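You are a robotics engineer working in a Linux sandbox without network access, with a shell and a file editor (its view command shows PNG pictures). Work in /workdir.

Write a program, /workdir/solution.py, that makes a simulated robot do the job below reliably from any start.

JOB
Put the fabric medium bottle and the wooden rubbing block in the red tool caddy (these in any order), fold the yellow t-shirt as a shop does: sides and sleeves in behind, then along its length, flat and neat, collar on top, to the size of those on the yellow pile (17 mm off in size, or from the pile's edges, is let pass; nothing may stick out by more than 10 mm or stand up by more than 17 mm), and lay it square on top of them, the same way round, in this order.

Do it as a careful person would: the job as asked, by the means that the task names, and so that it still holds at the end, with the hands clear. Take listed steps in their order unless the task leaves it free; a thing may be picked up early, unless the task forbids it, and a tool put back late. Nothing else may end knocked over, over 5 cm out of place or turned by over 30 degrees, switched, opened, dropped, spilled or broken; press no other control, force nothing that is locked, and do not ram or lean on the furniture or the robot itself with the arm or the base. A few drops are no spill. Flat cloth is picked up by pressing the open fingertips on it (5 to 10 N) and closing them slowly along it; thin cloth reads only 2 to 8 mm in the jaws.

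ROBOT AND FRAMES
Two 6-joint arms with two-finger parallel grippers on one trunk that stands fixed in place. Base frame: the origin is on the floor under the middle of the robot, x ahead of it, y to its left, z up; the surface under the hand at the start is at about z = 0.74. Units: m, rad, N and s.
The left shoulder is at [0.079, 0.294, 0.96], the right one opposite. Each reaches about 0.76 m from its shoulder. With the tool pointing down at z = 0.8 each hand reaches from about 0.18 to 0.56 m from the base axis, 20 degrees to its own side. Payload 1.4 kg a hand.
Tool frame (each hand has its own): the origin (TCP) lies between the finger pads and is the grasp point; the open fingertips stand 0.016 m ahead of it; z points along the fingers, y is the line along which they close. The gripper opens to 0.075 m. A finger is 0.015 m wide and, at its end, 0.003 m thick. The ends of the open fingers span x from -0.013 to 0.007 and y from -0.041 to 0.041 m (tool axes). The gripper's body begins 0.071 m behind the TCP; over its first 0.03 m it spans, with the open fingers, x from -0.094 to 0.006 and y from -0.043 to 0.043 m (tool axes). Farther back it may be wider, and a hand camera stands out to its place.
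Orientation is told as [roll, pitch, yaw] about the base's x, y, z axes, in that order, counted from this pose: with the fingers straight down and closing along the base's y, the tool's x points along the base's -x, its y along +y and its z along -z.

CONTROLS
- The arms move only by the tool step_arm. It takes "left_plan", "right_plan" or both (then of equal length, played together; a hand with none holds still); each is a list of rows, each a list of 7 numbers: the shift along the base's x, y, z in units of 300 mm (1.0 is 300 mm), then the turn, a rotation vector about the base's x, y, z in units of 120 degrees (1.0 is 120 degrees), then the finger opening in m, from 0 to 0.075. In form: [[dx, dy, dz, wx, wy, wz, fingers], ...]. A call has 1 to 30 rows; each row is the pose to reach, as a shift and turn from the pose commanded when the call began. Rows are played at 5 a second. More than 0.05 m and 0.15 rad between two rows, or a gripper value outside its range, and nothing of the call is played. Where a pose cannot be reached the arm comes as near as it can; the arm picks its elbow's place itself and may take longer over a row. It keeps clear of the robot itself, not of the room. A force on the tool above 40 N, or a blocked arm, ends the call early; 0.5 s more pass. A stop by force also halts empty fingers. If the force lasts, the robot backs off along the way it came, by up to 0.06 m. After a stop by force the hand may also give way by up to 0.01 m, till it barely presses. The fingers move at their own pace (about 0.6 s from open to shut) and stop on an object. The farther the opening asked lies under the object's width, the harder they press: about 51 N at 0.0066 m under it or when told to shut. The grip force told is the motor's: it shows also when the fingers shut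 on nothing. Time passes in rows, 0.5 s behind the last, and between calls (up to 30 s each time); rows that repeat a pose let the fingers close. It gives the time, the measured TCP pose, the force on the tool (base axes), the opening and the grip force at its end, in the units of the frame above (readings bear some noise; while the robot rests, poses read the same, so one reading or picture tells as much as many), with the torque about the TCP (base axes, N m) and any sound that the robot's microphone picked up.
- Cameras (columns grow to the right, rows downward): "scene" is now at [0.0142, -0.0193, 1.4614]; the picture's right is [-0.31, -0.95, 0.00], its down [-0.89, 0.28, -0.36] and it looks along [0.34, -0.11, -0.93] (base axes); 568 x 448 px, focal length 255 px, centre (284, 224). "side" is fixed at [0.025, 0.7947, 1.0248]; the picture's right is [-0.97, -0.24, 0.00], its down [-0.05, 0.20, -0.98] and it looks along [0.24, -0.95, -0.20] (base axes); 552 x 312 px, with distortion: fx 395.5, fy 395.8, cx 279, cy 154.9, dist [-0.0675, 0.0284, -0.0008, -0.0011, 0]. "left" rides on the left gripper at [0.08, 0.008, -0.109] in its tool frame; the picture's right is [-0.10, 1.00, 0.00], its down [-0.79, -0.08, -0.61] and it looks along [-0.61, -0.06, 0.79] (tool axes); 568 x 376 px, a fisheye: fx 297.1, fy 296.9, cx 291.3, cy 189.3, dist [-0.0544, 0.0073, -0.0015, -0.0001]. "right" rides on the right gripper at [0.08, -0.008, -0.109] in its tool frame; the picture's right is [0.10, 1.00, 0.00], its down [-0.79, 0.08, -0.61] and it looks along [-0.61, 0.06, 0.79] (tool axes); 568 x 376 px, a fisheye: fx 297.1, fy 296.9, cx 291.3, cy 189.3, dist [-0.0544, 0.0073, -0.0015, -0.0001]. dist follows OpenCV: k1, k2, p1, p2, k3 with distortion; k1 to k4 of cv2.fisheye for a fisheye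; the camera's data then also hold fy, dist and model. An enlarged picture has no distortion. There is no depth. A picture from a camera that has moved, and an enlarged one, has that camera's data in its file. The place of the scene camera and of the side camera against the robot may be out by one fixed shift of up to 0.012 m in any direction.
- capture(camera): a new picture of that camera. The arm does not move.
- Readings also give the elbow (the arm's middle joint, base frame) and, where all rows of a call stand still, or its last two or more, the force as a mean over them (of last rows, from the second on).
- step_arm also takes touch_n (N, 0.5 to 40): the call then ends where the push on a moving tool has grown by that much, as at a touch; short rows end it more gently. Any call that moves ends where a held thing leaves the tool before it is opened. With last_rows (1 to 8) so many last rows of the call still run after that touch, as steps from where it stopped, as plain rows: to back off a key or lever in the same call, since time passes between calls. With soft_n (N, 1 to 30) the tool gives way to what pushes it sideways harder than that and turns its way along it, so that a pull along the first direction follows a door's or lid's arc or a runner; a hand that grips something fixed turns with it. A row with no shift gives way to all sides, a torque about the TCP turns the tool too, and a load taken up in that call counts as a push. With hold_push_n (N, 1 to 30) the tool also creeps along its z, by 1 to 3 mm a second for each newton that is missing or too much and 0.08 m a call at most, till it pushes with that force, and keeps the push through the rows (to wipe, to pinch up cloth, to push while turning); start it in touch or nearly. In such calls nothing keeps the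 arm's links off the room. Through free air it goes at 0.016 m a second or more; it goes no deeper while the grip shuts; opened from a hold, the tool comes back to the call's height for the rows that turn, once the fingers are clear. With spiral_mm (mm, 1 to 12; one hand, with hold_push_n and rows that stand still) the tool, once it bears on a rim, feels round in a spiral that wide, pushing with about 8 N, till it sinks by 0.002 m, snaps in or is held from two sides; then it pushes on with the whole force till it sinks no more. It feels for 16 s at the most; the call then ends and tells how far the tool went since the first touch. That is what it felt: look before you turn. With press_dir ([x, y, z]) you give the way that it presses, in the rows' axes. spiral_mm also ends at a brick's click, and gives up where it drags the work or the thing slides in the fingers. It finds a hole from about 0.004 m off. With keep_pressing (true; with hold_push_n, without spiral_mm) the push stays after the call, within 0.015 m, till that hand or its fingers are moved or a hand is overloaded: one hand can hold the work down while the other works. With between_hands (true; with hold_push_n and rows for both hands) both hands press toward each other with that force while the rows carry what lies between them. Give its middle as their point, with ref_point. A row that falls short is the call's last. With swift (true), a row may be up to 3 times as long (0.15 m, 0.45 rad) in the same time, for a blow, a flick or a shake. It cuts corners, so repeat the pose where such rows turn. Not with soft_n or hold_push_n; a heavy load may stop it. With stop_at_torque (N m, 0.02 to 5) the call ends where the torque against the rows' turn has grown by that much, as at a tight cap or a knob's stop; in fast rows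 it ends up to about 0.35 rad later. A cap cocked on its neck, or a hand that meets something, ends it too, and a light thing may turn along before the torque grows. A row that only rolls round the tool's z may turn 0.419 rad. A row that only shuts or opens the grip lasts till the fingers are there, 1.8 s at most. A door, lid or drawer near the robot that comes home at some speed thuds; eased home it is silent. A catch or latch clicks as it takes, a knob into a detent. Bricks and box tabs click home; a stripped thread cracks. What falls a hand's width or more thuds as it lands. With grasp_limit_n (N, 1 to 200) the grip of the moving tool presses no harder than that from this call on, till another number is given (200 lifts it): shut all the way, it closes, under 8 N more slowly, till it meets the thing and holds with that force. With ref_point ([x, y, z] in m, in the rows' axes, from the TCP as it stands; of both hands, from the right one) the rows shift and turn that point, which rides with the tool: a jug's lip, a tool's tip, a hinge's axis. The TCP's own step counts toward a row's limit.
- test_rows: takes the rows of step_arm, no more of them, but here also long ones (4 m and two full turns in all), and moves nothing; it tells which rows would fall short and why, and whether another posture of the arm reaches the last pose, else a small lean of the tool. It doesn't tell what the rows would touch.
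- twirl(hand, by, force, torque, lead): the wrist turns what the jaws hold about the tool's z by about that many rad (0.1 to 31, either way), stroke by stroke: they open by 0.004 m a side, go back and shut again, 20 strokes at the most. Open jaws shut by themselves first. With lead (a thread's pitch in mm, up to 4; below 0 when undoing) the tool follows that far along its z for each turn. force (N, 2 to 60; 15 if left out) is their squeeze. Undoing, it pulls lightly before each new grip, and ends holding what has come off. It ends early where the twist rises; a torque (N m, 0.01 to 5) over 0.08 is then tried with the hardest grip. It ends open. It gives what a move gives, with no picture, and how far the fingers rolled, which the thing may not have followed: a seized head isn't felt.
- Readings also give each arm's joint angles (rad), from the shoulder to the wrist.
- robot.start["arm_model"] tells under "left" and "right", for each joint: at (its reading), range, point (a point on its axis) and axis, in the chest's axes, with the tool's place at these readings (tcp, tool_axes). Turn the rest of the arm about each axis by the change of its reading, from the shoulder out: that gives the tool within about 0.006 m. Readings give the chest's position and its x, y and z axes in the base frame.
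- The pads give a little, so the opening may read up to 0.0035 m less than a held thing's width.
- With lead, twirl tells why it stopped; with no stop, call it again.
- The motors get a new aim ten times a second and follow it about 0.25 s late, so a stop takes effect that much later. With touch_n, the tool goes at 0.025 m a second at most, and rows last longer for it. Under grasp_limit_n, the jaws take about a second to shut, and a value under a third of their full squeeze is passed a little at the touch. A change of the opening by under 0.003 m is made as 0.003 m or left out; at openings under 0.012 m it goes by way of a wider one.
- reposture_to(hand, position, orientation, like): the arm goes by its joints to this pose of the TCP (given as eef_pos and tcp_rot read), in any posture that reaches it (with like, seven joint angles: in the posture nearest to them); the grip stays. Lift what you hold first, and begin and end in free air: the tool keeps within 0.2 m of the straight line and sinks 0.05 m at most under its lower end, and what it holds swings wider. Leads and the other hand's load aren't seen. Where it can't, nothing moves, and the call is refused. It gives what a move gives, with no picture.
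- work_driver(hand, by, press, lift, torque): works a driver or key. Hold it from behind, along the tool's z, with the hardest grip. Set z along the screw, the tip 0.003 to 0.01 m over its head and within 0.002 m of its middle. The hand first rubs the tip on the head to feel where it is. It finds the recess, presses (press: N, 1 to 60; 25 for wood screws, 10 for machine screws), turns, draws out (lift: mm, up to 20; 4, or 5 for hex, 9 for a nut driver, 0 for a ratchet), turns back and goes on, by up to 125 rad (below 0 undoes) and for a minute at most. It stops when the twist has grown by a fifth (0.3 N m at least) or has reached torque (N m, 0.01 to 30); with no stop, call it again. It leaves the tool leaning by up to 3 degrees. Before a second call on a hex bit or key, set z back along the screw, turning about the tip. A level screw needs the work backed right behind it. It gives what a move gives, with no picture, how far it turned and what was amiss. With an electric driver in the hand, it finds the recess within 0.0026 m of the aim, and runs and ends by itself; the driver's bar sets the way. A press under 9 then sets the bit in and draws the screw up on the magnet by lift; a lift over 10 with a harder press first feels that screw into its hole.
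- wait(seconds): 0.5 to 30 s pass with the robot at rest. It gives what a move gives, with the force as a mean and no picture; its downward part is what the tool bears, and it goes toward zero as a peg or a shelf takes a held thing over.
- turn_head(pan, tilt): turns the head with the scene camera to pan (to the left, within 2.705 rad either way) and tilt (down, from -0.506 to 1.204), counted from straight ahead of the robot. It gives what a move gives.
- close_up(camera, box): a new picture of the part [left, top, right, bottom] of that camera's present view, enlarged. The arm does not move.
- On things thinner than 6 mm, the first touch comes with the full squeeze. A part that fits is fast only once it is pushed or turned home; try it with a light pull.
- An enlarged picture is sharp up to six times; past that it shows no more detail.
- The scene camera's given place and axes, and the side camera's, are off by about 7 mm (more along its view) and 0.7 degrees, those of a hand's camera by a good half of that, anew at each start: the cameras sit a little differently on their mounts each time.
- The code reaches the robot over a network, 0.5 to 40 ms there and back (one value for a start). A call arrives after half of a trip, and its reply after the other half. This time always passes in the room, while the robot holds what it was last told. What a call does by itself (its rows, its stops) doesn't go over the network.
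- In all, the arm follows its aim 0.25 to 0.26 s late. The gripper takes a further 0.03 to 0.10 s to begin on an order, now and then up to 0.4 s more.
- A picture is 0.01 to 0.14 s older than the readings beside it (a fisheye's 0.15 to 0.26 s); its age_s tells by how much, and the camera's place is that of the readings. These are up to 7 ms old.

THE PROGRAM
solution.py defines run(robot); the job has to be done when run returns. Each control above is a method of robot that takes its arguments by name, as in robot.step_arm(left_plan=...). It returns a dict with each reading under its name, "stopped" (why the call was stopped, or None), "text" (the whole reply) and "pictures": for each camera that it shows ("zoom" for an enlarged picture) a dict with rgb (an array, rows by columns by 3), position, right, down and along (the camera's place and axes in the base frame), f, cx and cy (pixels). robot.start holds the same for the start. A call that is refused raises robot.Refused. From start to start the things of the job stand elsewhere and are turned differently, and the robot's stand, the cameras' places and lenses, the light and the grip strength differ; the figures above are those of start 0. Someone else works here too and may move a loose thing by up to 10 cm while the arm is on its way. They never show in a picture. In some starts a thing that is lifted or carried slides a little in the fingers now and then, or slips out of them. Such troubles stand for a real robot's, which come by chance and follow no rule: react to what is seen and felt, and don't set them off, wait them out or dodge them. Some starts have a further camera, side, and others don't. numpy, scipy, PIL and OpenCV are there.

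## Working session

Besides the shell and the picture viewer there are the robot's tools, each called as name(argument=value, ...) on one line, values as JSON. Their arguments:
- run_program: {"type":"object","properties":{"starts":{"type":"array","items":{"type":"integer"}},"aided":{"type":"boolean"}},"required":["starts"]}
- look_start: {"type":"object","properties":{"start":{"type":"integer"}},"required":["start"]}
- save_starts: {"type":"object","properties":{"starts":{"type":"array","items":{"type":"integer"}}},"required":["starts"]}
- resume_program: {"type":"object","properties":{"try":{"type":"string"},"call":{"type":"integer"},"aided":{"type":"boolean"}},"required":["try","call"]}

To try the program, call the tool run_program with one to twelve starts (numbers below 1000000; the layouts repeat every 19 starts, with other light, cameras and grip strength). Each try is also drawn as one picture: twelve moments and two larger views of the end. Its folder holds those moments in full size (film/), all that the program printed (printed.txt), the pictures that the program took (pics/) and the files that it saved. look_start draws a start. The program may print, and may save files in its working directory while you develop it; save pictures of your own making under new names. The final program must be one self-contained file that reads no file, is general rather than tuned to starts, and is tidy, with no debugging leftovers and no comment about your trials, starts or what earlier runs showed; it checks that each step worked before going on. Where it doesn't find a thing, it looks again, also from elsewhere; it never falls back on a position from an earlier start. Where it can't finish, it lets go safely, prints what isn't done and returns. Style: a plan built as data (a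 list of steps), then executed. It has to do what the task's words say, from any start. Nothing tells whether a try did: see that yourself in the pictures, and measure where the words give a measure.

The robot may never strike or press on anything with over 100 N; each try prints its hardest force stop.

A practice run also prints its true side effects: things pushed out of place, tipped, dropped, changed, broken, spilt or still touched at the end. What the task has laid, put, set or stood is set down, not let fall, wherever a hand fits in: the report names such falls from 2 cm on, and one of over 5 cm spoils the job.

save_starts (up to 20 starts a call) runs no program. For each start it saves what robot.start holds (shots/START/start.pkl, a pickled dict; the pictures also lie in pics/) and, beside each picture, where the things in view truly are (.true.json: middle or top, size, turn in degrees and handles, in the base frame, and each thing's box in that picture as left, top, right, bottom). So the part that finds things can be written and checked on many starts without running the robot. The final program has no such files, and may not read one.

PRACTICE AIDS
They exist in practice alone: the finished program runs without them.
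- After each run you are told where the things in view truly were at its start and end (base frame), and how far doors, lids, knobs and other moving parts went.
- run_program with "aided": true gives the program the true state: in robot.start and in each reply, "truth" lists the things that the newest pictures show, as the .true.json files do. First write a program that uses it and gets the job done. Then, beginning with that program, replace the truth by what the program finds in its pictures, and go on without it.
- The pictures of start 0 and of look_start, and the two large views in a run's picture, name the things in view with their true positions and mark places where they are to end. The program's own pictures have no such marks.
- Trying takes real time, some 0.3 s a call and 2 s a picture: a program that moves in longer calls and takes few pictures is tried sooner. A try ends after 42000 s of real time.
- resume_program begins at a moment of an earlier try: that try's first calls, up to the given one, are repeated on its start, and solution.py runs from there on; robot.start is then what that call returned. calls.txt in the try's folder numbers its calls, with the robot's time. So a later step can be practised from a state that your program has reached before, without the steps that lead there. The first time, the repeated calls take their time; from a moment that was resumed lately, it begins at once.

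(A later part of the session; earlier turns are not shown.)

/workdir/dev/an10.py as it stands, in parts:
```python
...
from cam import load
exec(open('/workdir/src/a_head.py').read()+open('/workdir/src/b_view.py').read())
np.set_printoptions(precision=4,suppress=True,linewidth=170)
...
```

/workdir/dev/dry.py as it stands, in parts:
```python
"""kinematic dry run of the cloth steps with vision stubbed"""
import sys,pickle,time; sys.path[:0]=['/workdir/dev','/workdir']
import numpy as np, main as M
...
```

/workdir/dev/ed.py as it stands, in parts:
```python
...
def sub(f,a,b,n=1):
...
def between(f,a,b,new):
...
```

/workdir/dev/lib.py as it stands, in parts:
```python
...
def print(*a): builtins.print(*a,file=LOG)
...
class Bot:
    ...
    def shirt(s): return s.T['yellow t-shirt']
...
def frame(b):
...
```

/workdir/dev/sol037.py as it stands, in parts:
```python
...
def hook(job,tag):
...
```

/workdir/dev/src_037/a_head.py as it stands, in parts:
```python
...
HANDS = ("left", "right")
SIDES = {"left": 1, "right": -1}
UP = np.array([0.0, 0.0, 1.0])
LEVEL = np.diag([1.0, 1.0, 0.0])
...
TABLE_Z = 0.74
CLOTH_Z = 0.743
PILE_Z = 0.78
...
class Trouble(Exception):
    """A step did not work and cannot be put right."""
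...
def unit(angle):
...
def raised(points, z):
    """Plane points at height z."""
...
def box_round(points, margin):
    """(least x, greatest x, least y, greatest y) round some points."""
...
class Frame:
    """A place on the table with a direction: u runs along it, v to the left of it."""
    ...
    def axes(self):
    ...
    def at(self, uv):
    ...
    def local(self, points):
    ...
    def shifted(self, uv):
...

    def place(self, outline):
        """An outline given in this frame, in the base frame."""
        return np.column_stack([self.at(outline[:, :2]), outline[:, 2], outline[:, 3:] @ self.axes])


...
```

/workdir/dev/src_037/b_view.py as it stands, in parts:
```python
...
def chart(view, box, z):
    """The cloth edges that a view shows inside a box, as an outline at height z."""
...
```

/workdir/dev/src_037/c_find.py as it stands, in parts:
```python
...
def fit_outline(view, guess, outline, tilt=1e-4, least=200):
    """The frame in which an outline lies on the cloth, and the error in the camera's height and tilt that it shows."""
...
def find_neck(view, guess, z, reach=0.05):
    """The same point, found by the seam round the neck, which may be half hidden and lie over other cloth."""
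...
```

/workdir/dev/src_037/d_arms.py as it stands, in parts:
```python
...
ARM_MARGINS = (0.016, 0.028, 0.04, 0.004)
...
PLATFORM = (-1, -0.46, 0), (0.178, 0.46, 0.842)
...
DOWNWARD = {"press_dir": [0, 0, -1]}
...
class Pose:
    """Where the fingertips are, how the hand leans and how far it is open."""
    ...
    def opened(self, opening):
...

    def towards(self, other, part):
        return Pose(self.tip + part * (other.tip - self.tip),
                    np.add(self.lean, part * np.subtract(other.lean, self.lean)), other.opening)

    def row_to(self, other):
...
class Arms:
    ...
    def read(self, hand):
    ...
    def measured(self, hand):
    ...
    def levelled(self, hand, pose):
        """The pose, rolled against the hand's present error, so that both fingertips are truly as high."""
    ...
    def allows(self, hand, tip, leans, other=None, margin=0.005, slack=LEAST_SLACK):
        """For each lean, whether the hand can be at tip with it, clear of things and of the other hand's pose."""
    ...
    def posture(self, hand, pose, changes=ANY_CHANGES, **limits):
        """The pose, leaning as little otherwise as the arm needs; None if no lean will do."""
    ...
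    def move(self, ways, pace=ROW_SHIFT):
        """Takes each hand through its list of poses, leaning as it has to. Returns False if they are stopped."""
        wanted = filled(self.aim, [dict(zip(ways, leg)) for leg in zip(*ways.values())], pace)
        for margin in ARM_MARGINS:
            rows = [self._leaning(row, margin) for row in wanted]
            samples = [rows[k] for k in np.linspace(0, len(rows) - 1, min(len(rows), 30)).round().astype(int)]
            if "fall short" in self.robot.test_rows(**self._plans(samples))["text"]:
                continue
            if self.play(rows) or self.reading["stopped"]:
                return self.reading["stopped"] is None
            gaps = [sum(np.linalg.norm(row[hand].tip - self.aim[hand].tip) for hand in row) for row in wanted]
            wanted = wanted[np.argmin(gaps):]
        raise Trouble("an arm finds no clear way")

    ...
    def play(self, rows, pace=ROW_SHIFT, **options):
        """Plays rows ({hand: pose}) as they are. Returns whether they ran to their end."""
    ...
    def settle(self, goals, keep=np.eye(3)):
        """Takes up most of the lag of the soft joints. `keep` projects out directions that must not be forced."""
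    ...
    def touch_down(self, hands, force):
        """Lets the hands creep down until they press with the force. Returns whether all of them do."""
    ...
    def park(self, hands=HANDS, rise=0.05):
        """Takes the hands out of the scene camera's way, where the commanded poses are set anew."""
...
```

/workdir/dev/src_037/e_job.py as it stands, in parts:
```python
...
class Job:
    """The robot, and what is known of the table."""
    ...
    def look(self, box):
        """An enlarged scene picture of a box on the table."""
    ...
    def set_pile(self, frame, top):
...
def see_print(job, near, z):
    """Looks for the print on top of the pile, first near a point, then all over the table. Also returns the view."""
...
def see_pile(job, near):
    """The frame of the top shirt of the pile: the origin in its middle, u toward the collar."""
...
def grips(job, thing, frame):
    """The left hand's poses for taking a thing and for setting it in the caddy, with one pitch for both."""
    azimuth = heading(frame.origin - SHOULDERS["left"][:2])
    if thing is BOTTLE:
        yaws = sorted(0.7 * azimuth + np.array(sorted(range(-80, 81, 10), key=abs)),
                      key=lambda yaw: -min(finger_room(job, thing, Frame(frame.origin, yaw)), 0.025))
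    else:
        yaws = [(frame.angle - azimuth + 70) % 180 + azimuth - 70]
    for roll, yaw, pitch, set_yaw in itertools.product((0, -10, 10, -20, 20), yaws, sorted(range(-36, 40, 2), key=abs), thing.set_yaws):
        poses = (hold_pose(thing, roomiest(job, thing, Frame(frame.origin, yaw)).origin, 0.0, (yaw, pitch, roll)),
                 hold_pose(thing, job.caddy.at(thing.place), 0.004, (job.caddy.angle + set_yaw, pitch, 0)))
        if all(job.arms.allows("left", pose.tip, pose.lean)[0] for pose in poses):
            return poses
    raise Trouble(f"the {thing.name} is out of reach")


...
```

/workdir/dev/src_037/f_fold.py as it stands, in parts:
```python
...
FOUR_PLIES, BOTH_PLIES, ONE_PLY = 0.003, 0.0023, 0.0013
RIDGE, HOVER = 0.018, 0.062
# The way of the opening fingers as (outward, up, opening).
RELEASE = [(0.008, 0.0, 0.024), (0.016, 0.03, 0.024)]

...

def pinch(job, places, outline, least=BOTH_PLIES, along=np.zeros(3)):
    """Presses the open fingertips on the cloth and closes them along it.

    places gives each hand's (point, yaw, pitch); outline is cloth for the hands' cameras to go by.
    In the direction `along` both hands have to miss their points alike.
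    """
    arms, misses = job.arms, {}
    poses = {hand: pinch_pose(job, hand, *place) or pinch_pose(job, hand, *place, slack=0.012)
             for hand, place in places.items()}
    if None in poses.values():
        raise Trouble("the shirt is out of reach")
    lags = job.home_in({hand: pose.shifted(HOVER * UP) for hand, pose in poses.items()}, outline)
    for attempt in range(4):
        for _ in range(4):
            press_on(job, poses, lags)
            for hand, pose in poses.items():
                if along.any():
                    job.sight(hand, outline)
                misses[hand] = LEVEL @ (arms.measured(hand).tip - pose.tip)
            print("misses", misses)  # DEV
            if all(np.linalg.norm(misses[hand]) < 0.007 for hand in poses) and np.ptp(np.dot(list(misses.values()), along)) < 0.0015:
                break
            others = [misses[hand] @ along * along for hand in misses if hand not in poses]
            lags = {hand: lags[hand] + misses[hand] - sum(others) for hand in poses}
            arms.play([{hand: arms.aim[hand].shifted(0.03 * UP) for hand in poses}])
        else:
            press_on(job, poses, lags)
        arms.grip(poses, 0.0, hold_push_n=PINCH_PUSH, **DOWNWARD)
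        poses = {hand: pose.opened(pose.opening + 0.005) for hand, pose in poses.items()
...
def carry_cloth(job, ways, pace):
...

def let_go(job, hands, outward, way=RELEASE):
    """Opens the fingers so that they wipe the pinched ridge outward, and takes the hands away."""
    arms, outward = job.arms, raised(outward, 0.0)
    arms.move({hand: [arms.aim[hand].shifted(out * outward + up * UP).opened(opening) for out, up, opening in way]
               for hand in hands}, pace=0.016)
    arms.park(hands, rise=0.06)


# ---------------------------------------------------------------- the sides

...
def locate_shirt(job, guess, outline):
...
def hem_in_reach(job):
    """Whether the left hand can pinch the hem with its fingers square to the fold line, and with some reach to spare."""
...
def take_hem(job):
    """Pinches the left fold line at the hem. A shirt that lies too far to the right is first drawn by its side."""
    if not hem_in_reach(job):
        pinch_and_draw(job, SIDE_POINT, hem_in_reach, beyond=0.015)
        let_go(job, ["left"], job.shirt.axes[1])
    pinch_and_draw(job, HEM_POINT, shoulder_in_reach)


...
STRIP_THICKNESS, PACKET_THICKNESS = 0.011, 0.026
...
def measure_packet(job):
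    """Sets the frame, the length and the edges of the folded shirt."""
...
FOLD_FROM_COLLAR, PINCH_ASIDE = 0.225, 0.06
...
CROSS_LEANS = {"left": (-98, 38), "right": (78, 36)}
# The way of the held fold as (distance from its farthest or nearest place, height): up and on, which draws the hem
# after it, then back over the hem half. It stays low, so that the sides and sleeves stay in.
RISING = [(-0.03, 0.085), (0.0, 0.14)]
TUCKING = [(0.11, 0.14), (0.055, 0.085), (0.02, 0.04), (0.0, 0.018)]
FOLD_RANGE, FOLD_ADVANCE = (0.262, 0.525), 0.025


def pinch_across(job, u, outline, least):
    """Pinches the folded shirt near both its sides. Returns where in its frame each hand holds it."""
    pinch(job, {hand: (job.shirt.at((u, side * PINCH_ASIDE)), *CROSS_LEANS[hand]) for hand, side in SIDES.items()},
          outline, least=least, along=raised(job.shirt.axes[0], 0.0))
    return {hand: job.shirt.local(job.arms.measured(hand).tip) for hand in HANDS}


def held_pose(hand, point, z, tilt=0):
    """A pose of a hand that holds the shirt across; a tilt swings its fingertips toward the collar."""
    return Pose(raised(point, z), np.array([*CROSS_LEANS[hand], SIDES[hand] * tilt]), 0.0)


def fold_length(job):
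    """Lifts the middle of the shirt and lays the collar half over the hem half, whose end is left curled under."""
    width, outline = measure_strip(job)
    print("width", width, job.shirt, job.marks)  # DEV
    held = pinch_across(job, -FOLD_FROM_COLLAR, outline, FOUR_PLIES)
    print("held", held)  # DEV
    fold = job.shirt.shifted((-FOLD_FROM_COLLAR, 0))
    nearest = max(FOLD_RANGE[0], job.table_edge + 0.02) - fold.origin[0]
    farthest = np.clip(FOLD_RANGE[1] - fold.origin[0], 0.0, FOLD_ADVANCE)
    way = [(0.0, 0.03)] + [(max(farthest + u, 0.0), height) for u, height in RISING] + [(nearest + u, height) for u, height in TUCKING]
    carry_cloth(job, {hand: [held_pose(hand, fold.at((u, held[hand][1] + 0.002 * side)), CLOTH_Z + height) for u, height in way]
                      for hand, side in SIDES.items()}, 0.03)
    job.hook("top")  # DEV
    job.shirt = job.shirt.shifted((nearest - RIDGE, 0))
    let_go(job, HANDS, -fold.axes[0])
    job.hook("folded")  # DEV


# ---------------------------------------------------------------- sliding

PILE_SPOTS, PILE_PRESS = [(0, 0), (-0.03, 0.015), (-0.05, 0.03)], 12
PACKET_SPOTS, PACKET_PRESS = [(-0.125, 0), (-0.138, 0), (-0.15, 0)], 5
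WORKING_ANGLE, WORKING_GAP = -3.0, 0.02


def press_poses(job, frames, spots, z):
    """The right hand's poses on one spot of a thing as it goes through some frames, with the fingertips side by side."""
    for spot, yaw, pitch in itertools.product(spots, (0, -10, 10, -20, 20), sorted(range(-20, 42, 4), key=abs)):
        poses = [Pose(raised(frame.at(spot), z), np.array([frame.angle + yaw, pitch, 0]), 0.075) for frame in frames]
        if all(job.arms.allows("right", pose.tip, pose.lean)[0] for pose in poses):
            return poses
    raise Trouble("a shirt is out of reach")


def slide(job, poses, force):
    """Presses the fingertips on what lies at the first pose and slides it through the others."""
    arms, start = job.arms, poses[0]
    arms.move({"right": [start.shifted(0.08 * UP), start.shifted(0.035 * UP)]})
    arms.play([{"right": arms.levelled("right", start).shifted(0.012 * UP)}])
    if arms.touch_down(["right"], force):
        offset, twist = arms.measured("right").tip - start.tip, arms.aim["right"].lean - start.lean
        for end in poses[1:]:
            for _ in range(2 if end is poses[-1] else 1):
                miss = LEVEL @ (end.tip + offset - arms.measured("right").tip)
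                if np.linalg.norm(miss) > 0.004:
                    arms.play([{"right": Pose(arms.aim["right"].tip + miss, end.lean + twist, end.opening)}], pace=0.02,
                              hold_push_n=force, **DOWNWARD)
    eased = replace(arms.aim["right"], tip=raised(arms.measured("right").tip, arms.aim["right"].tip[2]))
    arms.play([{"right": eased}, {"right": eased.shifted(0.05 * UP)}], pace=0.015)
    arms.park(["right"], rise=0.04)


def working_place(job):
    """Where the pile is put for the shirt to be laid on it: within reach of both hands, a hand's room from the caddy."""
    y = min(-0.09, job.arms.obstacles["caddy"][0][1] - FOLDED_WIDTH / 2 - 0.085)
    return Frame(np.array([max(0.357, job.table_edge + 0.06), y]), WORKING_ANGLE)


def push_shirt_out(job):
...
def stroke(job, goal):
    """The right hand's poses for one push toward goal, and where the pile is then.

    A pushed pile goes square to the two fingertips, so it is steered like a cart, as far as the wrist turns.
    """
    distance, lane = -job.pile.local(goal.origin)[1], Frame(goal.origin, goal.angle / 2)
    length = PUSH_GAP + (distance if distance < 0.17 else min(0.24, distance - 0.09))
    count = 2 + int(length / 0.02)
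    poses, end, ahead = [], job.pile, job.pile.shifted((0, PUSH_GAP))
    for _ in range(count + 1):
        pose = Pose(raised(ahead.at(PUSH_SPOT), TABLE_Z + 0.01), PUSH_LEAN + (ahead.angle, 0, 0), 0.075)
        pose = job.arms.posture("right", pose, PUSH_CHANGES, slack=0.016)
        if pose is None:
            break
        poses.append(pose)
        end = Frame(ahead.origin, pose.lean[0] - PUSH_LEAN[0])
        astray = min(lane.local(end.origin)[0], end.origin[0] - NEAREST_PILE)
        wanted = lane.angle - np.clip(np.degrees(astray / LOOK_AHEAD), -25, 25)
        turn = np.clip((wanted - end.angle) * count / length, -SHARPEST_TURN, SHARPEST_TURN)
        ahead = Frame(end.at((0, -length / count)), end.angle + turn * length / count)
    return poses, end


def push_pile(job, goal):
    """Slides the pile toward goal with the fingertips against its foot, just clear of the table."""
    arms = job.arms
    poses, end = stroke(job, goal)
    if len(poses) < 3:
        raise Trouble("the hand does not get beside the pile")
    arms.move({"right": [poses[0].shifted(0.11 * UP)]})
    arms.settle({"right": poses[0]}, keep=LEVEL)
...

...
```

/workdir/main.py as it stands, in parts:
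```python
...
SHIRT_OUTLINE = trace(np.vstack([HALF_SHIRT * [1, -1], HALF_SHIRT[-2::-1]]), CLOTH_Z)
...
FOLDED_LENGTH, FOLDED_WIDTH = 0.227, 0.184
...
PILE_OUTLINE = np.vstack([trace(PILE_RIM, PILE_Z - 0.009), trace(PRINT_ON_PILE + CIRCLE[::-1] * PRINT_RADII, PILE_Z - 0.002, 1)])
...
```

```bash
cd /workdir; cat dev/ed.py dev/build.sh; cat > /tmp/e1.py <<'EOF'
import sys; sys.path.insert(0,'/workdir/dev')
from ed import *
A,D,E,F='src/a_head.py','src/d_arms.py','src/e_job.py','src/f_fold.py'
sub(A,'''    def place(self, outline):''','''    def towards(self, other, part):
        return Frame(self.origin + part * (other.origin - self.origin), self.angle + part * (other.angle - self.angle))

    def place(self, outline):''')
s=open(D).read().replace('_leaning','leaning'); open(D,'w').write(s)
sub(D,'def leaning(self, row, margin):','def leaning(self, row, margin=ARM_MARGINS[0]):')

# pinch
sub(F,'def pinch(job, places, outline, least=BOTH_PLIES, along=np.zeros(3)):','def pinch(job, places, outline, least=BOTH_PLIES, along=np.zeros(3), skew=1.0):')
sub(F,'In the direction `along` both hands have to miss their points alike.','In the direction `along` both hands have to miss their points alike, to within `skew`.')
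sub(F,'along)) < 0.0015:','along)) < skew:')
between(F,'def let_go(job, hands','# ---------------------------------------------------------------- the sides','''def let_go(job, hands, outward, way=RELEASE):
    """Opens the fingers so that they wipe the pinched ridge outward, and takes the hands away."""
    arms, outward = job.arms, raised(outward, 0.0)
    arms.move({hand: [Pose(np.maximum(arms.aim[hand].tip + out * outward + up * UP, NEAREST_TIP), arms.aim[hand].lean, opening)
                      for out, up, opening in way] for hand in hands}, pace=0.016)
    arms.park(hands, rise=0.06)


''')
sub(F,'''RIDGE, HOVER = 0.018, 0.062
''','''RIDGE, HOVER = 0.018, 0.062
NEAREST_TIP = (0.218, -np.inf, -np.inf)
''')
sub(F,'''    if not hem_in_reach(job):
''','''    job.shirt, _ = locate_shirt(job, job.shirt, SHIRT_OUTLINE)
    if not hem_in_reach(job):
''')
between(F,'# The way of the held fold as (distance from its farthest','def held_pose','''# The way of the held fold as (distance from its farthest or nearest place, height): up and on, which draws the hem
# after it, then back over the hem half. It stays low, so that the sides and sleeves stay in.
RISING = [(-0.03, 0.07), (0.0, 0.11)]
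TUCKING = [(0.085, 0.11), (0.042, 0.066), (0.014, 0.032), (0.0, 0.018)]
NEAREST_FOLD, FOLD_TRAVEL, FOLD_ADVANCE = 0.262, 0.275, (0.03, 0.08)


def pinch_across(job, u, outline, least, skew):
    """Pinches the folded shirt near both its sides. Returns where in its frame each hand holds it."""
    pinch(job, {hand: (job.shirt.at((u, side * PINCH_ASIDE)), *CROSS_LEANS[hand]) for hand, side in SIDES.items()},
          outline, least, raised(job.shirt.axes[0], 0.0), skew)
    return {hand: job.shirt.local(job.arms.measured(hand).tip) for hand in HANDS}


''')
sub(F,'outline, FOUR_PLIES)','outline, FOUR_PLIES, skew=0.0015)')
sub(F,'''    nearest = max(FOLD_RANGE[0], job.table_edge + 0.02) - fold.origin[0]
    farthest = np.clip(FOLD_RANGE[1] - fold.origin[0], 0.0, FOLD_ADVANCE)
    way = [(0.0, 0.03)] + [(max(farthest + u, 0.0), height) for u, height in RISING] +''','''    nearest = max(NEAREST_FOLD, job.table_edge + 0.02) - fold.origin[0]
    farthest = np.clip(nearest + FOLD_TRAVEL, *FOLD_ADVANCE)
    way = [(0.0, 0.03)] + [(farthest + u, height) for u, height in RISING] +''')

s=open(F).read()
s=s[:s.index('# ---------------------------------------------------------------- sliding')]+'''# ---------------------------------------------------------------- sliding

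PILE_SPOTS, PILE_PRESS = [(0, 0), (-0.03, 0.015), (-0.05, 0.03)], 12
PACKET_SPOT, PACKET_PRESS = np.array([-0.14, 0.05]), 5
WORKING_ANGLE, WORKING_GAP = -3.0, 0.02
# How far from its place a thing that has been slid may lie: along it, across it and in degrees.
SLIDE_SLACK = np.array([0.014, 0.014, 6])


def misplacement(frame, goal):
    """How many times SLIDE_SLACK a frame lies from its goal."""
    return np.max(np.abs([*goal.local(frame.origin), frame.angle - goal.angle]) / SLIDE_SLACK)


def press_along(job, rows, force):
    """From just over the first row ({hand: pose}), presses on what lies there and slides it through the others."""
    arms = job.arms
    if arms.touch_down(rows[0], force):
        offsets = {hand: arms.measured(hand).tip - start.tip for hand, start in rows[0].items()}
        twists = {hand: arms.aim[hand].lean - start.lean for hand, start in rows[0].items()}
        for row in rows[1:] + rows[-1:]:
            misses = {hand: LEVEL @ (end.tip + offsets[hand] - arms.measured(hand).tip) for hand, end in row.items()}
            if max(map(np.linalg.norm, misses.values())) > 0.004:
                arms.play([{hand: Pose(arms.aim[hand].tip + misses[hand], end.lean + twists[hand], end.opening)
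                            for hand, end in row.items()}], pace=0.02, hold_push_n=force, **DOWNWARD)
    eased = {hand: replace(arms.aim[hand], tip=raised(arms.measured(hand).tip, arms.aim[hand].tip[2])) for hand in rows[0]}
    arms.play([eased, {hand: pose.shifted(0.04 * UP) for hand, pose in eased.items()}], pace=0.015)


def slide(job, rows, force):
    """Sets the fingertips on what lies at the first row, slides it through the others and takes the hands away."""
    arms = job.arms
    arms.move({hand: [start.shifted(0.08 * UP), start.shifted(0.035 * UP)] for hand, start in rows[0].items()})
    arms.play([{hand: arms.levelled(hand, start).shifted(0.012 * UP) for hand, start in rows[0].items()}])
    press_along(job, rows, force)
    arms.park(list(rows[0]))


def working_place(job):
    """Where the pile is put for the shirt to be laid on it: within reach of both hands, a hand's room from the caddy."""
    y = min(-0.09, job.arms.obstacles["caddy"][0][1] - FOLDED_WIDTH / 2 - 0.085)
    return Frame(np.array([max(0.357, job.table_edge + 0.06), y]), WORKING_ANGLE)


def packet_row(job, frame, spread):
    """Both hands' poses for pressing on the folded shirt where it lies in a frame."""
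    return job.arms.leaning({hand: held_pose(hand, frame.at((PACKET_SPOT + (0, spread)) * (1, side)), CLOTH_Z + 0.012).opened(0.02)
                             for hand, side in SIDES.items()})


def push_shirt_out(job):
    """Slides the folded shirt outward with both hands, to make room for the pile between it and the robot."""
    measure_packet(job)
    for _ in range(3):
        goal = working_place(job).shifted((FOLDED_LENGTH / 2 + WORKING_GAP + job.packet_length, 0))
        parts = np.linspace(0, 1, 2 + int(np.linalg.norm(goal.origin - job.shirt.origin) / 0.08))
        slide(job, [packet_row(job, job.shirt.towards(goal, part), 0.002 * (part > 0)) for part in parts], PACKET_PRESS)
        job.shirt = goal
        measure_packet(job)
        job.hook("pushed")  # DEV
        if misplacement(job.shirt, goal) < 1:
            return
    if misplacement(job.shirt, goal) > 2:
        raise Trouble("the shirt does not slide")


def pile_rows(job, frames):
    """The right hand's poses on one spot of the pile as it goes through some frames, with the fingertips side by side."""
    for spot, yaw, pitch in itertools.product(PILE_SPOTS, (0, -10, 10, -20, 20), sorted(range(-20, 42, 4), key=abs)):
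        poses = [Pose(raised(frame.at(spot), PILE_Z + 0.003), np.array([frame.angle + yaw, pitch, 0]), 0.075) for frame in frames]
        if all(job.arms.allows("right", pose.tip, pose.lean)[0] for pose in poses):
            return [{"right": pose} for pose in poses]
    raise Trouble("the pile is out of reach")


def fetch_pile(job):
    """Slides the pile in line with the shirt, behind its fold."""
    job.pile_home = see_pile(job, job.pile.origin)
    job.set_pile(job.pile_home, PILE_Z)
    goal = job.shirt.shifted((-job.packet_length - WORKING_GAP - FOLDED_LENGTH / 2, 0))
    for _ in range(3):
        beside = [goal.shifted((0, -0.22))] if goal.local(job.pile.origin)[1] < -0.25 else []
        slide(job, pile_rows(job, [job.pile, *beside, goal]), PILE_PRESS)
        job.set_pile(see_pile(job, goal.origin), PILE_Z)
        if misplacement(job.pile, goal) < 1:
            return
    if misplacement(job.pile, goal) > 2.2:
        raise Trouble("the pile does not come within reach of both hands")


# ---------------------------------------------------------------- onto the pile

# How far from the fold it is pinched, and how far the fold ends up behind the hands.
FOLD_PINCH, FOLD_OVERRUN = 0.026, 0.03
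# The way of the held fold as (distance short of its end, height over the pile, tilt of the hands): first so high that
# the shirt's ends climb the pile's edge, then down. It goes higher still if they take the pile along.
CLIMBING = [(0.19, 0.078, 15), (0.145, 0.078, 15), (0.1, 0.075, 15), (0.055, 0.058, 5)]
LANDING = [(0.022, 0.035, 0), (0.0, 0.016, 0)]
MORE_LIFT, MOST_LIFT, MOST_STEER = 0.025, 0.05, 6.0
# The way of the opening fingers that lays the pinched fold over, as (outward, up, opening).
SMOOTHING = [(0.012, 0.0, 0.03), (0.02, 0.01, 0.03), (0.034, 0.004, 0.03), (0.042, -0.004, 0.03), (0.042, 0.03, 0.03)]


def pile_view(job):
    return job.look(box_round(job.pile.origin, 0.19))


def near_end(job, view):
    """The edges of the pile's near end and print, which stay in view while the shirt is drawn on, in the pile's frame."""
    edges = chart(view, box_round(job.pile.origin, 0.16), PILE_Z - 0.007)
    outline = np.column_stack([job.pile.local(edges), edges[:, 2], edges[:, 3:] @ job.pile.axes.T])
    return outline[(outline[:, 0] < -0.06) & (abs(outline[:, 1]) < 0.11)]


def follow_pile(job, pile_end):
    """Looks whether the pile's near end is where it was. If it is not, notes where the pile is and returns True."""
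    view = pile_view(job)
    gaps, _ = cKDTree(near_end(job, view)[:, :2]).query(pile_end[abs(pile_end[:, 3]) > 0.7, :2])
    fit = np.mean(gaps < 0.004) < 0.35 and fit_outline(view, job.pile, pile_end, least=60)
    print("LAY still", np.mean(gaps < 0.004), len(gaps), fit)  # DEV
    if fit:
        job.set_pile(fit[0], PILE_Z)
    return bool(fit)


def fold_row(job, held, pile, short, height, tilt=0, steer=0.0):
    """The poses in which the hands hold the fold over a pile."""
    fold = Frame(pile.at((FOLD_OVERRUN - job.packet_length / 2 + short, 0)), pile.angle + steer)
    middle = (held["left"][0] + held["right"][0]) / 2
    return {hand: held_pose(hand, fold.at(held[hand] + (-middle, 0.002 * side)), PILE_Z + height, tilt) for hand, side in SIDES.items()}


def carry_fold(job, *rows):
    carry_cloth(job, {hand: [row[hand] for row in rows] for hand in HANDS}, 0.02)


def climb_pile(job, held, pile_end):
    """Draws the held shirt up the pile's edge. A pile that comes along is slid back under the hands."""
    place, lift = job.pile, 0.0
    carry_fold(job, *({hand: held_pose(hand, job.shirt.at(held[hand]), z, tilt) for hand in HANDS}
                      for z, tilt in ((CLOTH_Z + 0.035, 0), (PILE_Z + CLIMBING[0][1], 15))))
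    for short, height, tilt in CLIMBING:
        for _ in range(3):
            carry_fold(job, fold_row(job, held, job.pile, short, height + lift, tilt))
            job.hook("climb")  # DEV
            if not follow_pile(job, pile_end):
                break
            lift = min(lift + MORE_LIFT, MOST_LIFT)
            if misplacement(job.pile, place) > 0.8:
                rows = [fold_row(job, held, pile, min(short, 0.13), 0.02) for pile in (job.pile, place)]
                carry_fold(job, rows[0])
                press_along(job, rows, PILE_PRESS / 2)
                job.set_pile(place, PILE_Z)
                carry_fold(job, fold_row(job, held, place, short + 0.04, height + lift, tilt))
                follow_pile(job, pile_end)


def collar_miss(job, short):
    """How far from its place over the pile the collar of the held shirt is, along the pile and to its left."""
    goal = job.pile.shifted(job.marks[0] + (job.packet_length / 2 + short, 0))
    collar = find_neck(pile_view(job), goal.shifted((0.012, 0)), PILE_Z + 0.012)
    print("LAY", job.pile, collar is not None and goal.local(collar))  # DEV
    return np.zeros(2) if collar is None else goal.local(collar)


def lay_on_pile(job):
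    """Takes the folded shirt by its fold and draws it up onto the pile, which pulls both its halves straight."""
    length, pile_end = job.packet_length, near_end(job, pile_view(job))
    held = pinch_across(job, FOLD_PINCH - length, np.vstack([job.packet_edges, job.pile.place(PILE_OUTLINE)]), BOTH_PLIES, skew=0.004)
    print("held", held)  # DEV
    climb_pile(job, held, pile_end)
    steer = 0.0
    for (last, _, _), (short, height, tilt) in zip([CLIMBING[-1], *LANDING], LANDING):
        beyond, aside = collar_miss(job, last)
        steer = np.clip(steer - 0.8 * np.degrees(aside / length), -MOST_STEER, MOST_STEER)
        print("LAY steer", steer)  # DEV
        carry_fold(job, fold_row(job, held, job.pile, short or np.clip(-beyond / 2, -0.005, 0.01), height, tilt, steer))
        job.hook("over")  # DEV
    let_go(job, HANDS, -job.pile.axes[0], SMOOTHING)
    job.set_pile(job.pile, PILE_Z + PACKET_THICKNESS)
    job.hook("done")  # DEV


# ---------------------------------------------------------------- the pile's way back

# How the hand may lean otherwise than square to the pile's left foot, where only its fingertips are to touch.
PUSH_CHANGES = np.array([(-yaw, pitch, 0) for yaw in range(0, 32, 2) for pitch in sorted(range(-8, 21, 2), key=abs)])
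PUSH_STEP, PUSH_DOWN, PUSH_HEIGHT, PUSH_SPOT = 0.02, 4, 0.008, (0.003, FOLDED_WIDTH / 2 + 0.01)
# The sharpest turn that a pushed pile follows, in degrees a metre, and how far ahead it is steered.
SHARPEST_TURN, LOOK_AHEAD = 200, 0.12
NEAREST_PILE = PLATFORM[1][0] + FOLDED_LENGTH / 2 + 0.04


def stroke(job, goal):
    """The right hand's poses for a push toward goal, and where the pile is then.

    A pushed pile goes square to the two fingertips, so it is steered like a cart, as far as the wrist turns.
    """
    room = job.arms.obstacles["caddy"][0][1] - job.pile.origin[1] - FOLDED_WIDTH / 2
    gap, lane = np.clip(room - 0.06, 0.014, 0.04), Frame(goal.origin, goal.angle / 2)
    poses, end, ahead = [], job.pile, job.pile.shifted((0, gap))
    for count in range(40):
        lean = np.array([90 + ahead.angle, -12 - min(count, 8), 0])
        pose = job.arms.posture("right", Pose(raised(ahead.at(PUSH_SPOT), TABLE_Z + 0.01), lean, 0.075), PUSH_CHANGES, slack=0.016)
        if pose is None:
            break
        poses.append(pose)
        end = Frame(ahead.origin, pose.lean[0] - 90)
        step = min(PUSH_STEP, -end.local(goal.origin)[1])
        if step < 0.004:
            break
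        astray = min(lane.local(end.origin)[0], end.origin[0] - NEAREST_PILE)
        turn = lane.angle - np.clip(np.degrees(astray / LOOK_AHEAD), -25, 25) - end.angle
        sharpest = SHARPEST_TURN * step * (count * PUSH_STEP >= gap)
        ahead = Frame(end.at((0, -step)), end.angle + np.clip(turn, -sharpest, sharpest))
    return poses, end


def push_pile(job, goal):
    """Slides the pile toward goal with the fingertips against its foot, feeling for the table now and then to stay just over it."""
    arms = job.arms
    poses, end = stroke(job, goal)
    if len(poses) < 3:
        raise Trouble("the hand does not get beside the pile")
    arms.move({"right": [poses[0].shifted(0.11 * UP)]})
    arms.settle({"right": poses[0]}, keep=LEVEL)
    arms.play([{"right": replace(arms.aim["right"], tip=raised(arms.aim["right"].tip, TABLE_Z + 0.016))}], pace=0.02)
    for part in np.array_split(np.arange(len(poses)), -(-len(poses) // 10)):
        if not arms.touch_down(["right"], PUSH_DOWN) or arms.measured("right").tip[2] > TABLE_Z + 0.025:
            break
        level = arms.measured("right").tip[2] + PUSH_HEIGHT - poses[0].tip[2]
        if not arms.play([{"right": poses[k].shifted(level * UP)} for k in (max(part[0] - 1, 0), *part)]):
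            break
    else:
        arms.settle({"right": poses[-1]}, keep=LEVEL)
    away = raised(0.025 * unit(arms.aim["right"].lean[0]), 0.012)
    job.pile = Frame(arms.measured("right").tip[:2], arms.aim["right"].lean[0] - 90).shifted(np.negative(PUSH_SPOT))
    arms.play([{"right": arms.aim["right"].shifted(away)}])
    arms.park(["right"], rise=0.1)


def is_home(pile, home):
    return np.linalg.norm(pile.origin - home.origin) < 0.045 and abs(pile.angle - home.angle) < 25


def return_pile(job):
    """Slides the pile back to its place, and checks that by the print of the shirt that lies on top."""
    home, job.shirt = job.pile_home, None
    if home is None or is_home(job.pile, home):
        return
    job.arms.obstacles.pop("pile", None)
    marker, _ = see_print(job, job.pile.origin, job.pile_top)
    slip, twist = marker.local(job.pile.origin), job.pile.angle - marker.angle
    for _ in range(3):
        if job.pile.local(home.origin)[1] > -0.035:
            break
        push_pile(job, home)
        print("PILE pushed", job.pile)  # DEV
        marker, _ = see_print(job, job.pile.origin, job.pile_top)
        job.pile = Frame(marker.at(slip), marker.angle + twist)
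        print("PILE", job.pile, home)  # DEV
        job.hook("home")  # DEV
    if not is_home(job.pile, home):
        raise Trouble("the pile is not back in its place")
'''
open(F,'w').write(s)
sub(F,'''    """The right hand's poses for a push toward goal, and where the pile is then.''','''    """The right hand's poses for a push toward goal.''')
sub(F,'poses, end, ahead = [], job.pile, job.pile.shifted((0, gap))','poses, ahead = [], job.pile.shifted((0, gap))')
sub(F,'    return poses, end\n','    return poses\n')
sub(F,'poses, end = stroke(job, goal)','poses = stroke(job, goal)')
EOF
python3 /tmp/e1.py && sh dev/build.sh && cat > dev/dry_stubs.py <<'EOF'
E0=np.zeros((0,5))
M.locate_shirt=lambda job,g,o:(g,None); M.see_pile=lambda job,near:Frame(near,job.pile.angle if np.allclose(near,job.pile.origin) else job.shirt.angle)
def ms(job): job.marks=np.array([(0,0),(-.174,.017)]); return .184,E0
def mp(job): job.packet_length=.23; job.packet_edges=E0
M.measure_strip=ms; M.measure_packet=mp; M.near_end=lambda job,v:E0; M.pile_view=lambda job:None; M.fit_outline=lambda *a,**k:None
M.find_neck=lambda view,g,z:g.origin
def fp(job,e):
    job.__dict__['fp']=job.__dict__.get('fp',0)+1
    if '-m' in sys.argv and job.fp in (2,5):
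        job.set_pile(Frame(job.pile.at((-.03,0)),job.pile.angle+8),PILE_Z); return True
    return False
M.follow_pile=fp
def sp(job,near,z):
    if '-p' in sys.argv: print('      pile',job.pile.origin,round(job.pile.angle),job.arms.aim['right'].lean)
    return job.pile,None
M.see_print=sp
Job.look=lambda job,box:None
EOF
time python3 dev/dry.py 0 2 4 17
```

```text
import re
def sub(f,a,b,n=1):
    s=open(f).read(); assert s.count(a)>=1,(f,a); 
    if n==1: assert s.count(a)==1,(f,a,s.count(a))
    open(f,'w').write(s.replace(a,b))
def between(f,a,b,new):
    s=open(f).read(); i=s.index(a); j=s.index(b,i) if b else len(s)
    open(f,'w').write(s[:i]+new+s[j:])
#!/bin/sh
cd /workdir && cat src/[a-z]_*.py > main.py && grep -v '# DEV$' main.py > dev/final.py && python3 -c "import main" && (cd dev && python3 -c "import final")
== 0 (0.193, -0.14, 0.338, -0.506, 10)
  take_hem        t=9 cpu=0.3 {'slackL': 0.115, 'slackR': 0.095, 'gap': 0.167, 'room': 0.003, 'turn': 0} [ 0.221 -0.042  0.751] [ 0.42 -0.42  1.28] [  0.   0. -10.] [-15.  80.   0.]
  take_shoulder   t=8 cpu=0.3 {'slackL': 0.173, 'slackR': 0.025, 'gap': 0.041, 'room': 0.009, 'turn': 0} [ 0.221 -0.042  0.751] [ 0.585 -0.042  0.742] [  0.   0. -10.] [ 0. 29.  0.]
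  fold_sides      t=21 cpu=5.0 {'slackL': 0.022, 'slackR': 0.022, 'gap': 0.015, 'room': 0.008, 'turn': 0}
  fold_length     t=19 cpu=1.3 {'slackL': 0.022, 'slackR': 0.072, 'gap': 0.05, 'room': 0.002, 'turn': 0}
  push_shirt_out  t=18 cpu=0.8 {'slackL': 0.022, 'slackR': 0.033, 'gap': 0.033, 'room': -0.008, 'turn': 0}
  fetch_pile      t=17 cpu=0.5 {'slackL': 0.172, 'slackR': 0.097, 'gap': 0.331, 'room': 0.075, 'turn': 0} [ 0.357 -0.09 ] -3
  lay_on_pile     t=24 cpu=1.2 {'slackL': 0.023, 'slackR': 0.097, 'gap': 0.043, 'room': 0.0, 'turn': 0} [ 0.357 -0.09 ] -3
  return_pile     t=25 cpu=0.9 {'slackL': 0.172, 'slackR': 0.018, 'gap': 0.188, 'room': 0.042, 'turn': 0} [ 0.343 -0.506] 2
== 2 (0.293, -0.29, 0.425, -0.682, 3)
  take_hem        t=24 cpu=1.2 {'slackL': 0.021, 'slackR': 0.095, 'gap': 0.117, 'room': 0.005, 'turn': 0} [ 0.268 -0.127  0.751] [ 0.42 -0.42  1.28] [  0.   0. -13.] [-15.  80.   0.]
  take_shoulder   t=8 cpu=0.2 {'slackL': 0.089, 'slackR': 0.022, 'gap': 0.025, 'room': 0.008, 'turn': 0} [ 0.268 -0.127  0.751] [ 0.632 -0.127  0.742] [  0.   0. -13.] [ 0. 31.  0.]
  fold_sides      t=21 cpu=5.4 {'slackL': 0.025, 'slackR': 0.022, 'gap': 0.016, 'room': 0.009, 'turn': 0}
  fold_length     t=19 cpu=1.2 {'slackL': 0.022, 'slackR': 0.066, 'gap': 0.035, 'room': 0.002, 'turn': 0}
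  push_shirt_out  t=18 cpu=0.9 {'slackL': 0.023, 'slackR': 0.033, 'gap': 0.024, 'room': -0.014, 'turn': 0}
  fetch_pile      t=17 cpu=0.5 {'slackL': 0.171, 'slackR': 0.024, 'gap': 0.363, 'room': 0.028, 'turn': 0} [ 0.357 -0.147] -3
  lay_on_pile     t=25 cpu=1.5 {'slackL': 0.022, 'slackR': 0.097, 'gap': 0.022, 'room': -0.001, 'turn': 0} [ 0.357 -0.147] -3
  return_pile     t=27 cpu=0.8 {'slackL': 0.171, 'slackR': 0.029, 'gap': 0.211, 'room': 0.0, 'turn': 0} [ 0.417 -0.682] -3
== 4 (0.343, -0.14, 0.444, -0.469, -2)
  take_hem        t=10 cpu=0.8 {'slackL': 0.026, 'slackR': 0.095, 'gap': 0.24, 'room': 0.007, 'turn': 0} [0.236 0.024 0.751] [ 0.42 -0.42  1.28] [  0.   0. -10.] [-15.  80.   0.]
  take_shoulder   t=9 cpu=0.3 {'slackL': 0.215, 'slackR': 0.022, 'gap': 0.032, 'room': 0.009, 'turn': 0} [0.236 0.024 0.751] [0.6   0.024 0.744] [  0.   0. -10.] [ 0. 41.  0.]
  fold_sides      t=20 cpu=4.5 {'slackL': 0.022, 'slackR': 0.022, 'gap': 0.015, 'room': 0.001, 'turn': 0}
  fold_length     t=20 cpu=1.1 {'slackL': 0.022, 'slackR': 0.03, 'gap': 0.048, 'room': 0.014, 'turn': 0}
  push_shirt_out  t=17 cpu=0.8 {'slackL': 0.022, 'slackR': 0.032, 'gap': 0.033, 'room': -0.008, 'turn': 0}
  fetch_pile      t=16 cpu=0.4 {'slackL': 0.172, 'slackR': 0.051, 'gap': 0.332, 'room': 0.08, 'turn': 0} [ 0.358 -0.09 ] -3
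  lay_on_pile     t=24 cpu=1.1 {'slackL': 0.022, 'slackR': 0.097, 'gap': 0.049, 'room': 0.0, 'turn': 0} [ 0.358 -0.09 ] -3
  return_pile     t=25 cpu=0.7 {'slackL': 0.172, 'slackR': 0.017, 'gap': 0.188, 'room': 0.04, 'turn': 0} [ 0.439 -0.469] 2
== 17 (0.193, -0.24, 0.324, -0.644, 5)
  take_hem        t=10 cpu=0.2 {'slackL': 0.031, 'slackR': 0.095, 'gap': 0.08, 'room': 0.001, 'turn': 0} [ 0.221 -0.142  0.751] [ 0.42 -0.42  1.28] [  0.   0. -16.] [-15.  80.   0.]
  take_shoulder   t=8 cpu=0.2 {'slackL': 0.112, 'slackR': 0.039, 'gap': 0.03, 'room': 0.006, 'turn': 0} [ 0.221 -0.142  0.751] [ 0.585 -0.142  0.741] [  0.   0. -16.] [ 0. 25.  0.]
  fold_sides      t=21 cpu=5.6 {'slackL': 0.022, 'slackR': 0.022, 'gap': 0.016, 'room': 0.007, 'turn': 0}
  fold_length     t=19 cpu=1.2 {'slackL': 0.022, 'slackR': 0.072, 'gap': 0.05, 'room': -0.001, 'turn': 0}
  push_shirt_out  t=19 cpu=0.9 {'slackL': 0.021, 'slackR': 0.033, 'gap': 0.032, 'room': -0.008, 'turn': 0}
  fetch_pile      t=18 cpu=0.5 {'slackL': 0.172, 'slackR': 0.052, 'gap': 0.338, 'room': 0.042, 'turn': 0} [ 0.357 -0.097] -3
  lay_on_pile     t=24 cpu=1.3 {'slackL': 0.022, 'slackR': 0.097, 'gap': 0.043, 'room': 0.0, 'turn': 0} [ 0.357 -0.097] -3
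  return_pile     t=27 cpu=0.8 {'slackL': 0.172, 'slackR': 0.016, 'gap': 0.188, 'room': 0.011, 'turn': 0} [ 0.333 -0.644] -2
real	0m54.977s
user	0m43.726s
sys	0m0.610s
```

```bash
cd /workdir; python3 dev/dry.py -v 2 | sed -n '/^fold the shirt along/,/^draw the pile/p' | cut -c1-200
```

```text
fold the shirt along its length
    l [0.401 0.34  1.072] [-3. 55.  0.] 0.045 r [ 0.429 -0.379  1.205] [ 1. 73.  0.] 0.045 0.397 0.22 [0.188, 0.132]
    l [0.423 0.26  1.023] [-21.  51.   0.] 0.045 r [ 0.437 -0.338  1.13 ] [16. 65.  0.] 0.045 0.416 0.199 [0.197, 0.158]
    l [0.444 0.18  0.975] [-39.  46.  -0.] 0.045 r [ 0.446 -0.297  1.055] [32. 58.  0.] 0.045 0.372 0.195 [0.184, 0.173]
    l [0.465 0.1   0.927] [-56.  41.   0.] 0.045 r [ 0.455 -0.256  0.98 ] [47. 51.  0.] 0.045 0.281 0.136 [0.146, 0.174]
    l [0.487 0.02  0.878] [-74.  37.  -0.] 0.045 r [ 0.464 -0.215  0.905] [63. 43.  0.] 0.045 0.156 0.077 [0.083, 0.161]
    l [ 0.504 -0.047  0.838] [-89.  35.   1.] 0.045 r [ 0.471 -0.181  0.843] [75. 37.  0.] 0.045 0.057 0.077 [0.029, 0.141]
    l [ 0.489 -0.081  0.81 ] [-92.  32.   3.] 0.045 r [ 0.479 -0.201  0.81 ] [78. 36.  0.] 0.045 0.035 0.066 [0.024, 0.135]
    l [ 0.489 -0.081  0.788] [-92.  34.  -0.] 0.045 r [ 0.479 -0.201  0.788] [78. 36.  0.] 0.045 0.04 0.042 [0.023, 0.139]
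    l [ 0.489 -0.081  0.758] [-92.  32.   0.] 0.045 r [ 0.479 -0.201  0.758] [78. 36.  0.] 0.045 0.035 0.017 [0.022, 0.144]
    l [ 0.489 -0.081  0.743] [-92.  32.  -0.] 0.045 r [ 0.479 -0.201  0.748] [78. 36.  0.] 0.045 0.035 0.002 [0.023, 0.145]
    l [ 0.489 -0.081  0.743] [-92.  32.  -0.] 0.045 r [ 0.479 -0.201  0.748] [78. 36.  0.] 0.045 0.035 0.002 [0.023, 0.145]
    l [ 0.489 -0.081  0.748] [-92.  32.  -0.] 0.003 r [ 0.479 -0.201  0.749] [78. 36.  0.] 0.003 0.035 0.002 [0.023, 0.145]
    l [ 0.504 -0.081  0.793] [-98.  40.   3.] 0.003 r [ 0.493 -0.204  0.793] [78. 36.  0.] 0.003 0.062 0.027 [0.024, 0.124]
    l [ 0.548 -0.085  0.853] [-98.  44.  15.] 0.003 r [ 0.537 -0.208  0.853] [78. 36.  0.] 0.003 0.078 0.077 [0.024, 0.066]
    l [ 0.467 -0.078  0.853] [-98.  38.  -0.] 0.003 r [ 0.456 -0.201  0.853] [78. 36.  0.] 0.003 0.057 0.071 [0.03, 0.143]
    l [ 0.386 -0.07   0.853] [-98.  38.  -0.] 0.003 r [ 0.375 -0.194  0.853] [78. 36.  0.] 0.003 0.057 0.031 [0.099, 0.219]
    l [ 0.33  -0.066  0.824] [-98.  38.  -0.] 0.003 r [ 0.32  -0.189  0.824] [78. 36.  0.] 0.003 0.057 0.019 [0.153, 0.283]
    l [ 0.288 -0.062  0.775] [-98.  38.  -0.] 0.003 r [ 0.277 -0.185  0.775] [78. 36.  0.] 0.003 0.057 0.019 [0.196, 0.341]
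    l [ 0.274 -0.061  0.761] [-98.  38.  -0.] 0.003 r [ 0.263 -0.184  0.761] [78. 36.  0.] 0.003 0.057 0.002 [0.209, 0.359]
    l [ 0.258 -0.059  0.791] [-98.  38.  -0.] 0.024 r [ 0.247 -0.183  0.791] [78. 36.  0.] 0.024 0.057 0.012 [0.216, 0.363]
    l [ 0.265 -0.033  0.866] [-92.  39.  -0.] 0.045 r [ 0.257 -0.196  0.875] [73. 38.  0.] 0.045 0.096 0.058 [0.218, 0.316]
    l [0.285 0.047 0.911] [-73.  43.  -0.] 0.045 r [ 0.286 -0.236  0.946] [57. 46.  0.] 0.045 0.217 0.094 [0.261, 0.274]
    l [0.306 0.127 0.956] [-54.  47.  -0.] 0.045 r [ 0.315 -0.275  1.018] [42. 53.  0.] 0.045 0.328 0.116 [0.272, 0.232]
    l [0.326 0.207 1.   ] [-35.  50.  -0.] 0.045 r [ 0.343 -0.315  1.089] [26. 60.  0.] 0.045 0.397 0.148 [0.258, 0.196]
    l [0.346 0.287 1.045] [-16.  54.  -0.] 0.045 r [ 0.372 -0.354  1.161] [11. 68.  0.] 0.045 0.377 0.183 [0.23, 0.163]
    l [0.366 0.367 1.09 ] [ 2. 58. -0.] 0.045 r [ 0.401 -0.394  1.232] [-5. 75.  0.] 0.045 0.365 0.219 [0.196, 0.125]
    l [0.38 0.42 1.12] [15. 60. -0.] 0.045 r [ 0.42 -0.42  1.28] [-15.  80.   0.] 0.045 0.376 0.246 [0.171, 0.097]
  fold_length     t=19 cpu=1.6 {'slackL': 0.022, 'slackR': 0.066, 'gap': 0.035, 'room': 0.002, 'turn': 0}
slide the shirt outward
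    l [0.373 0.337 1.073] [-4. 56.  0.] 0.020 r [ 0.405 -0.38   1.206] [ 1. 73.  0.] 0.020 0.381 0.208 [0.204, 0.138]
    l [0.367 0.254 1.025] [-23.  51.   0.] 0.020 r [ 0.39  -0.339  1.132] [16. 65.  0.] 0.020 0.402 0.174 [0.23, 0.173]
    l [0.36  0.171 0.978] [-41.  47.   0.] 0.020 r [ 0.376 -0.299  1.058] [32. 58.  0.] 0.020 0.371 0.146 [0.242, 0.204]
    l [0.353 0.088 0.93 ] [-60.  43.   0.] 0.020 r [ 0.361 -0.259  0.983] [47. 51.  0.] 0.020 0.275 0.132 [0.23, 0.231]
    l [0.347 0.005 0.882] [-79.  38.   0.] 0.020 r [ 0.346 -0.218  0.909] [63. 43.  0.] 0.020 0.15 0.083 [0.189, 0.255]
    l [ 0.34  -0.078  0.835] [-98.  34.  -0.] 0.020 r [ 0.331 -0.178  0.835] [78. 36.  0.] 0.020 0.024 0.035 [0.123, 0.267]
    l [ 0.34  -0.078  0.79 ] [-98.  34.  -0.] 0.020 r [ 0.331 -0.178  0.79 ] [78. 36.  0.] 0.020 0.024 0.014 [0.134, 0.285]
    l [ 0.34  -0.078  0.767] [-98.  34.   0.] 0.020 r [ 0.331 -0.178  0.767] [78. 36.  0.] 0.020 0.024 0.014 [0.137, 0.291]
    l [ 0.34  -0.078  0.748] [-98.  34.   0.] 0.020 r [ 0.331 -0.178  0.749] [78. 36.  0.] 0.020 0.024 -0.003 [0.139, 0.294]
    l [ 0.34  -0.078  0.748] [-98.  34.   0.] 0.020 r [ 0.331 -0.178  0.749] [78. 36.  0.] 0.020 0.024 -0.003 [0.139, 0.294]
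    l [ 0.386 -0.083  0.748] [-98.  34.   0.] 0.020 r [ 0.377 -0.185  0.749] [78. 36.  0.] 0.020 0.027 -0.003 [0.102, 0.247]
    l [ 0.401 -0.084  0.748] [-98.  34.   0.] 0.020 r [ 0.393 -0.188  0.749] [78. 36.  0.] 0.020 0.028 -0.003 [0.089, 0.232]
    l [ 0.446 -0.09   0.748] [-98.  34.   0.] 0.020 r [ 0.439 -0.193  0.749] [78. 36.  0.] 0.020 0.028 -0.003 [0.049, 0.185]
    l [ 0.461 -0.092  0.748] [-98.  34.   0.] 0.020 r [ 0.454 -0.195  0.749] [78. 36.  0.] 0.020 0.028 -0.003 [0.036, 0.17]
    l [ 0.507 -0.097  0.748] [-98.  34.   9.] 0.020 r [ 0.5   -0.201  0.749] [78. 36.  0.] 0.020 0.035 -0.004 [0.028, 0.123]
    l [ 0.522 -0.099  0.748] [-98.  34.  12.] 0.020 r [ 0.516 -0.203  0.749] [78. 36.  0.] 0.020 0.039 -0.005 [0.025, 0.108]
    l [ 0.568 -0.105  0.748] [-94.  41.  19.] 0.020 r [ 0.562 -0.209  0.749] [78. 36.  0.] 0.020 0.052 -0.006 [0.025, 0.061]
    l [ 0.583 -0.107  0.748] [-92.  44.  21.] 0.020 r [ 0.577 -0.211  0.749] [78. 36.  0.] 0.020 0.054 0.002 [0.024, 0.046]
    l [ 0.583 -0.107  0.769] [-92.  44.  21.] 0.020 r [ 0.577 -0.211  0.77 ] [78. 36.  0.] 0.020 0.054 0.01 [0.023, 0.044]
    l [ 0.583 -0.107  0.782] [-92.  44.  21.] 0.020 r [ 0.577 -0.211  0.783] [78. 36.  0.] 0.020 0.054 0.018 [0.023, 0.042]
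    l [ 0.572 -0.078  0.848] [-86.  45.  20.] 0.045 r [ 0.569 -0.222  0.858] [73. 38.  0.] 0.045 0.094 0.068 [0.045, 0.048]
    l [0.538 0.01  0.896] [-68.  48.  16.] 0.045 r [ 0.542 -0.257  0.932] [57. 46.  0.] 0.045 0.203 0.076 [0.118, 0.091]
    l [0.504 0.098 0.944] [-50.  50.  13.] 0.045 r [ 0.516 -0.292  1.007] [42. 53.  0.] 0.045 0.301 0.122 [0.173, 0.123]
    l [0.47  0.186 0.992] [-33.  53.   9.] 0.045 r [ 0.49  -0.327  1.081] [26. 60.  0.] 0.045 0.393 0.193 [0.204, 0.139]
    l [0.436 0.274 1.04 ] [-15.  56.   6.] 0.045 r [ 0.464 -0.362  1.156] [11. 68.  0.] 0.045 0.423 0.201 [0.208, 0.137]
    l [0.403 0.361 1.088] [ 3. 58.  2.] 0.045 r [ 0.437 -0.397  1.23 ] [-5. 75.  0.] 0.045 0.398 0.224 [0.191, 0.117]
    l [0.38 0.42 1.12] [15. 60.  0.] 0.045 r [ 0.42 -0.42  1.28] [-15.  80.   0.] 0.045 0.376 0.246 [0.171, 0.097]
  push_shirt_out  t=18 cpu=1.1 {'slackL': 0.023, 'slackR': 0.033, 'gap': 0.024, 'room': -0.014, 'turn': 0}
draw the pile within reach of both hands
```

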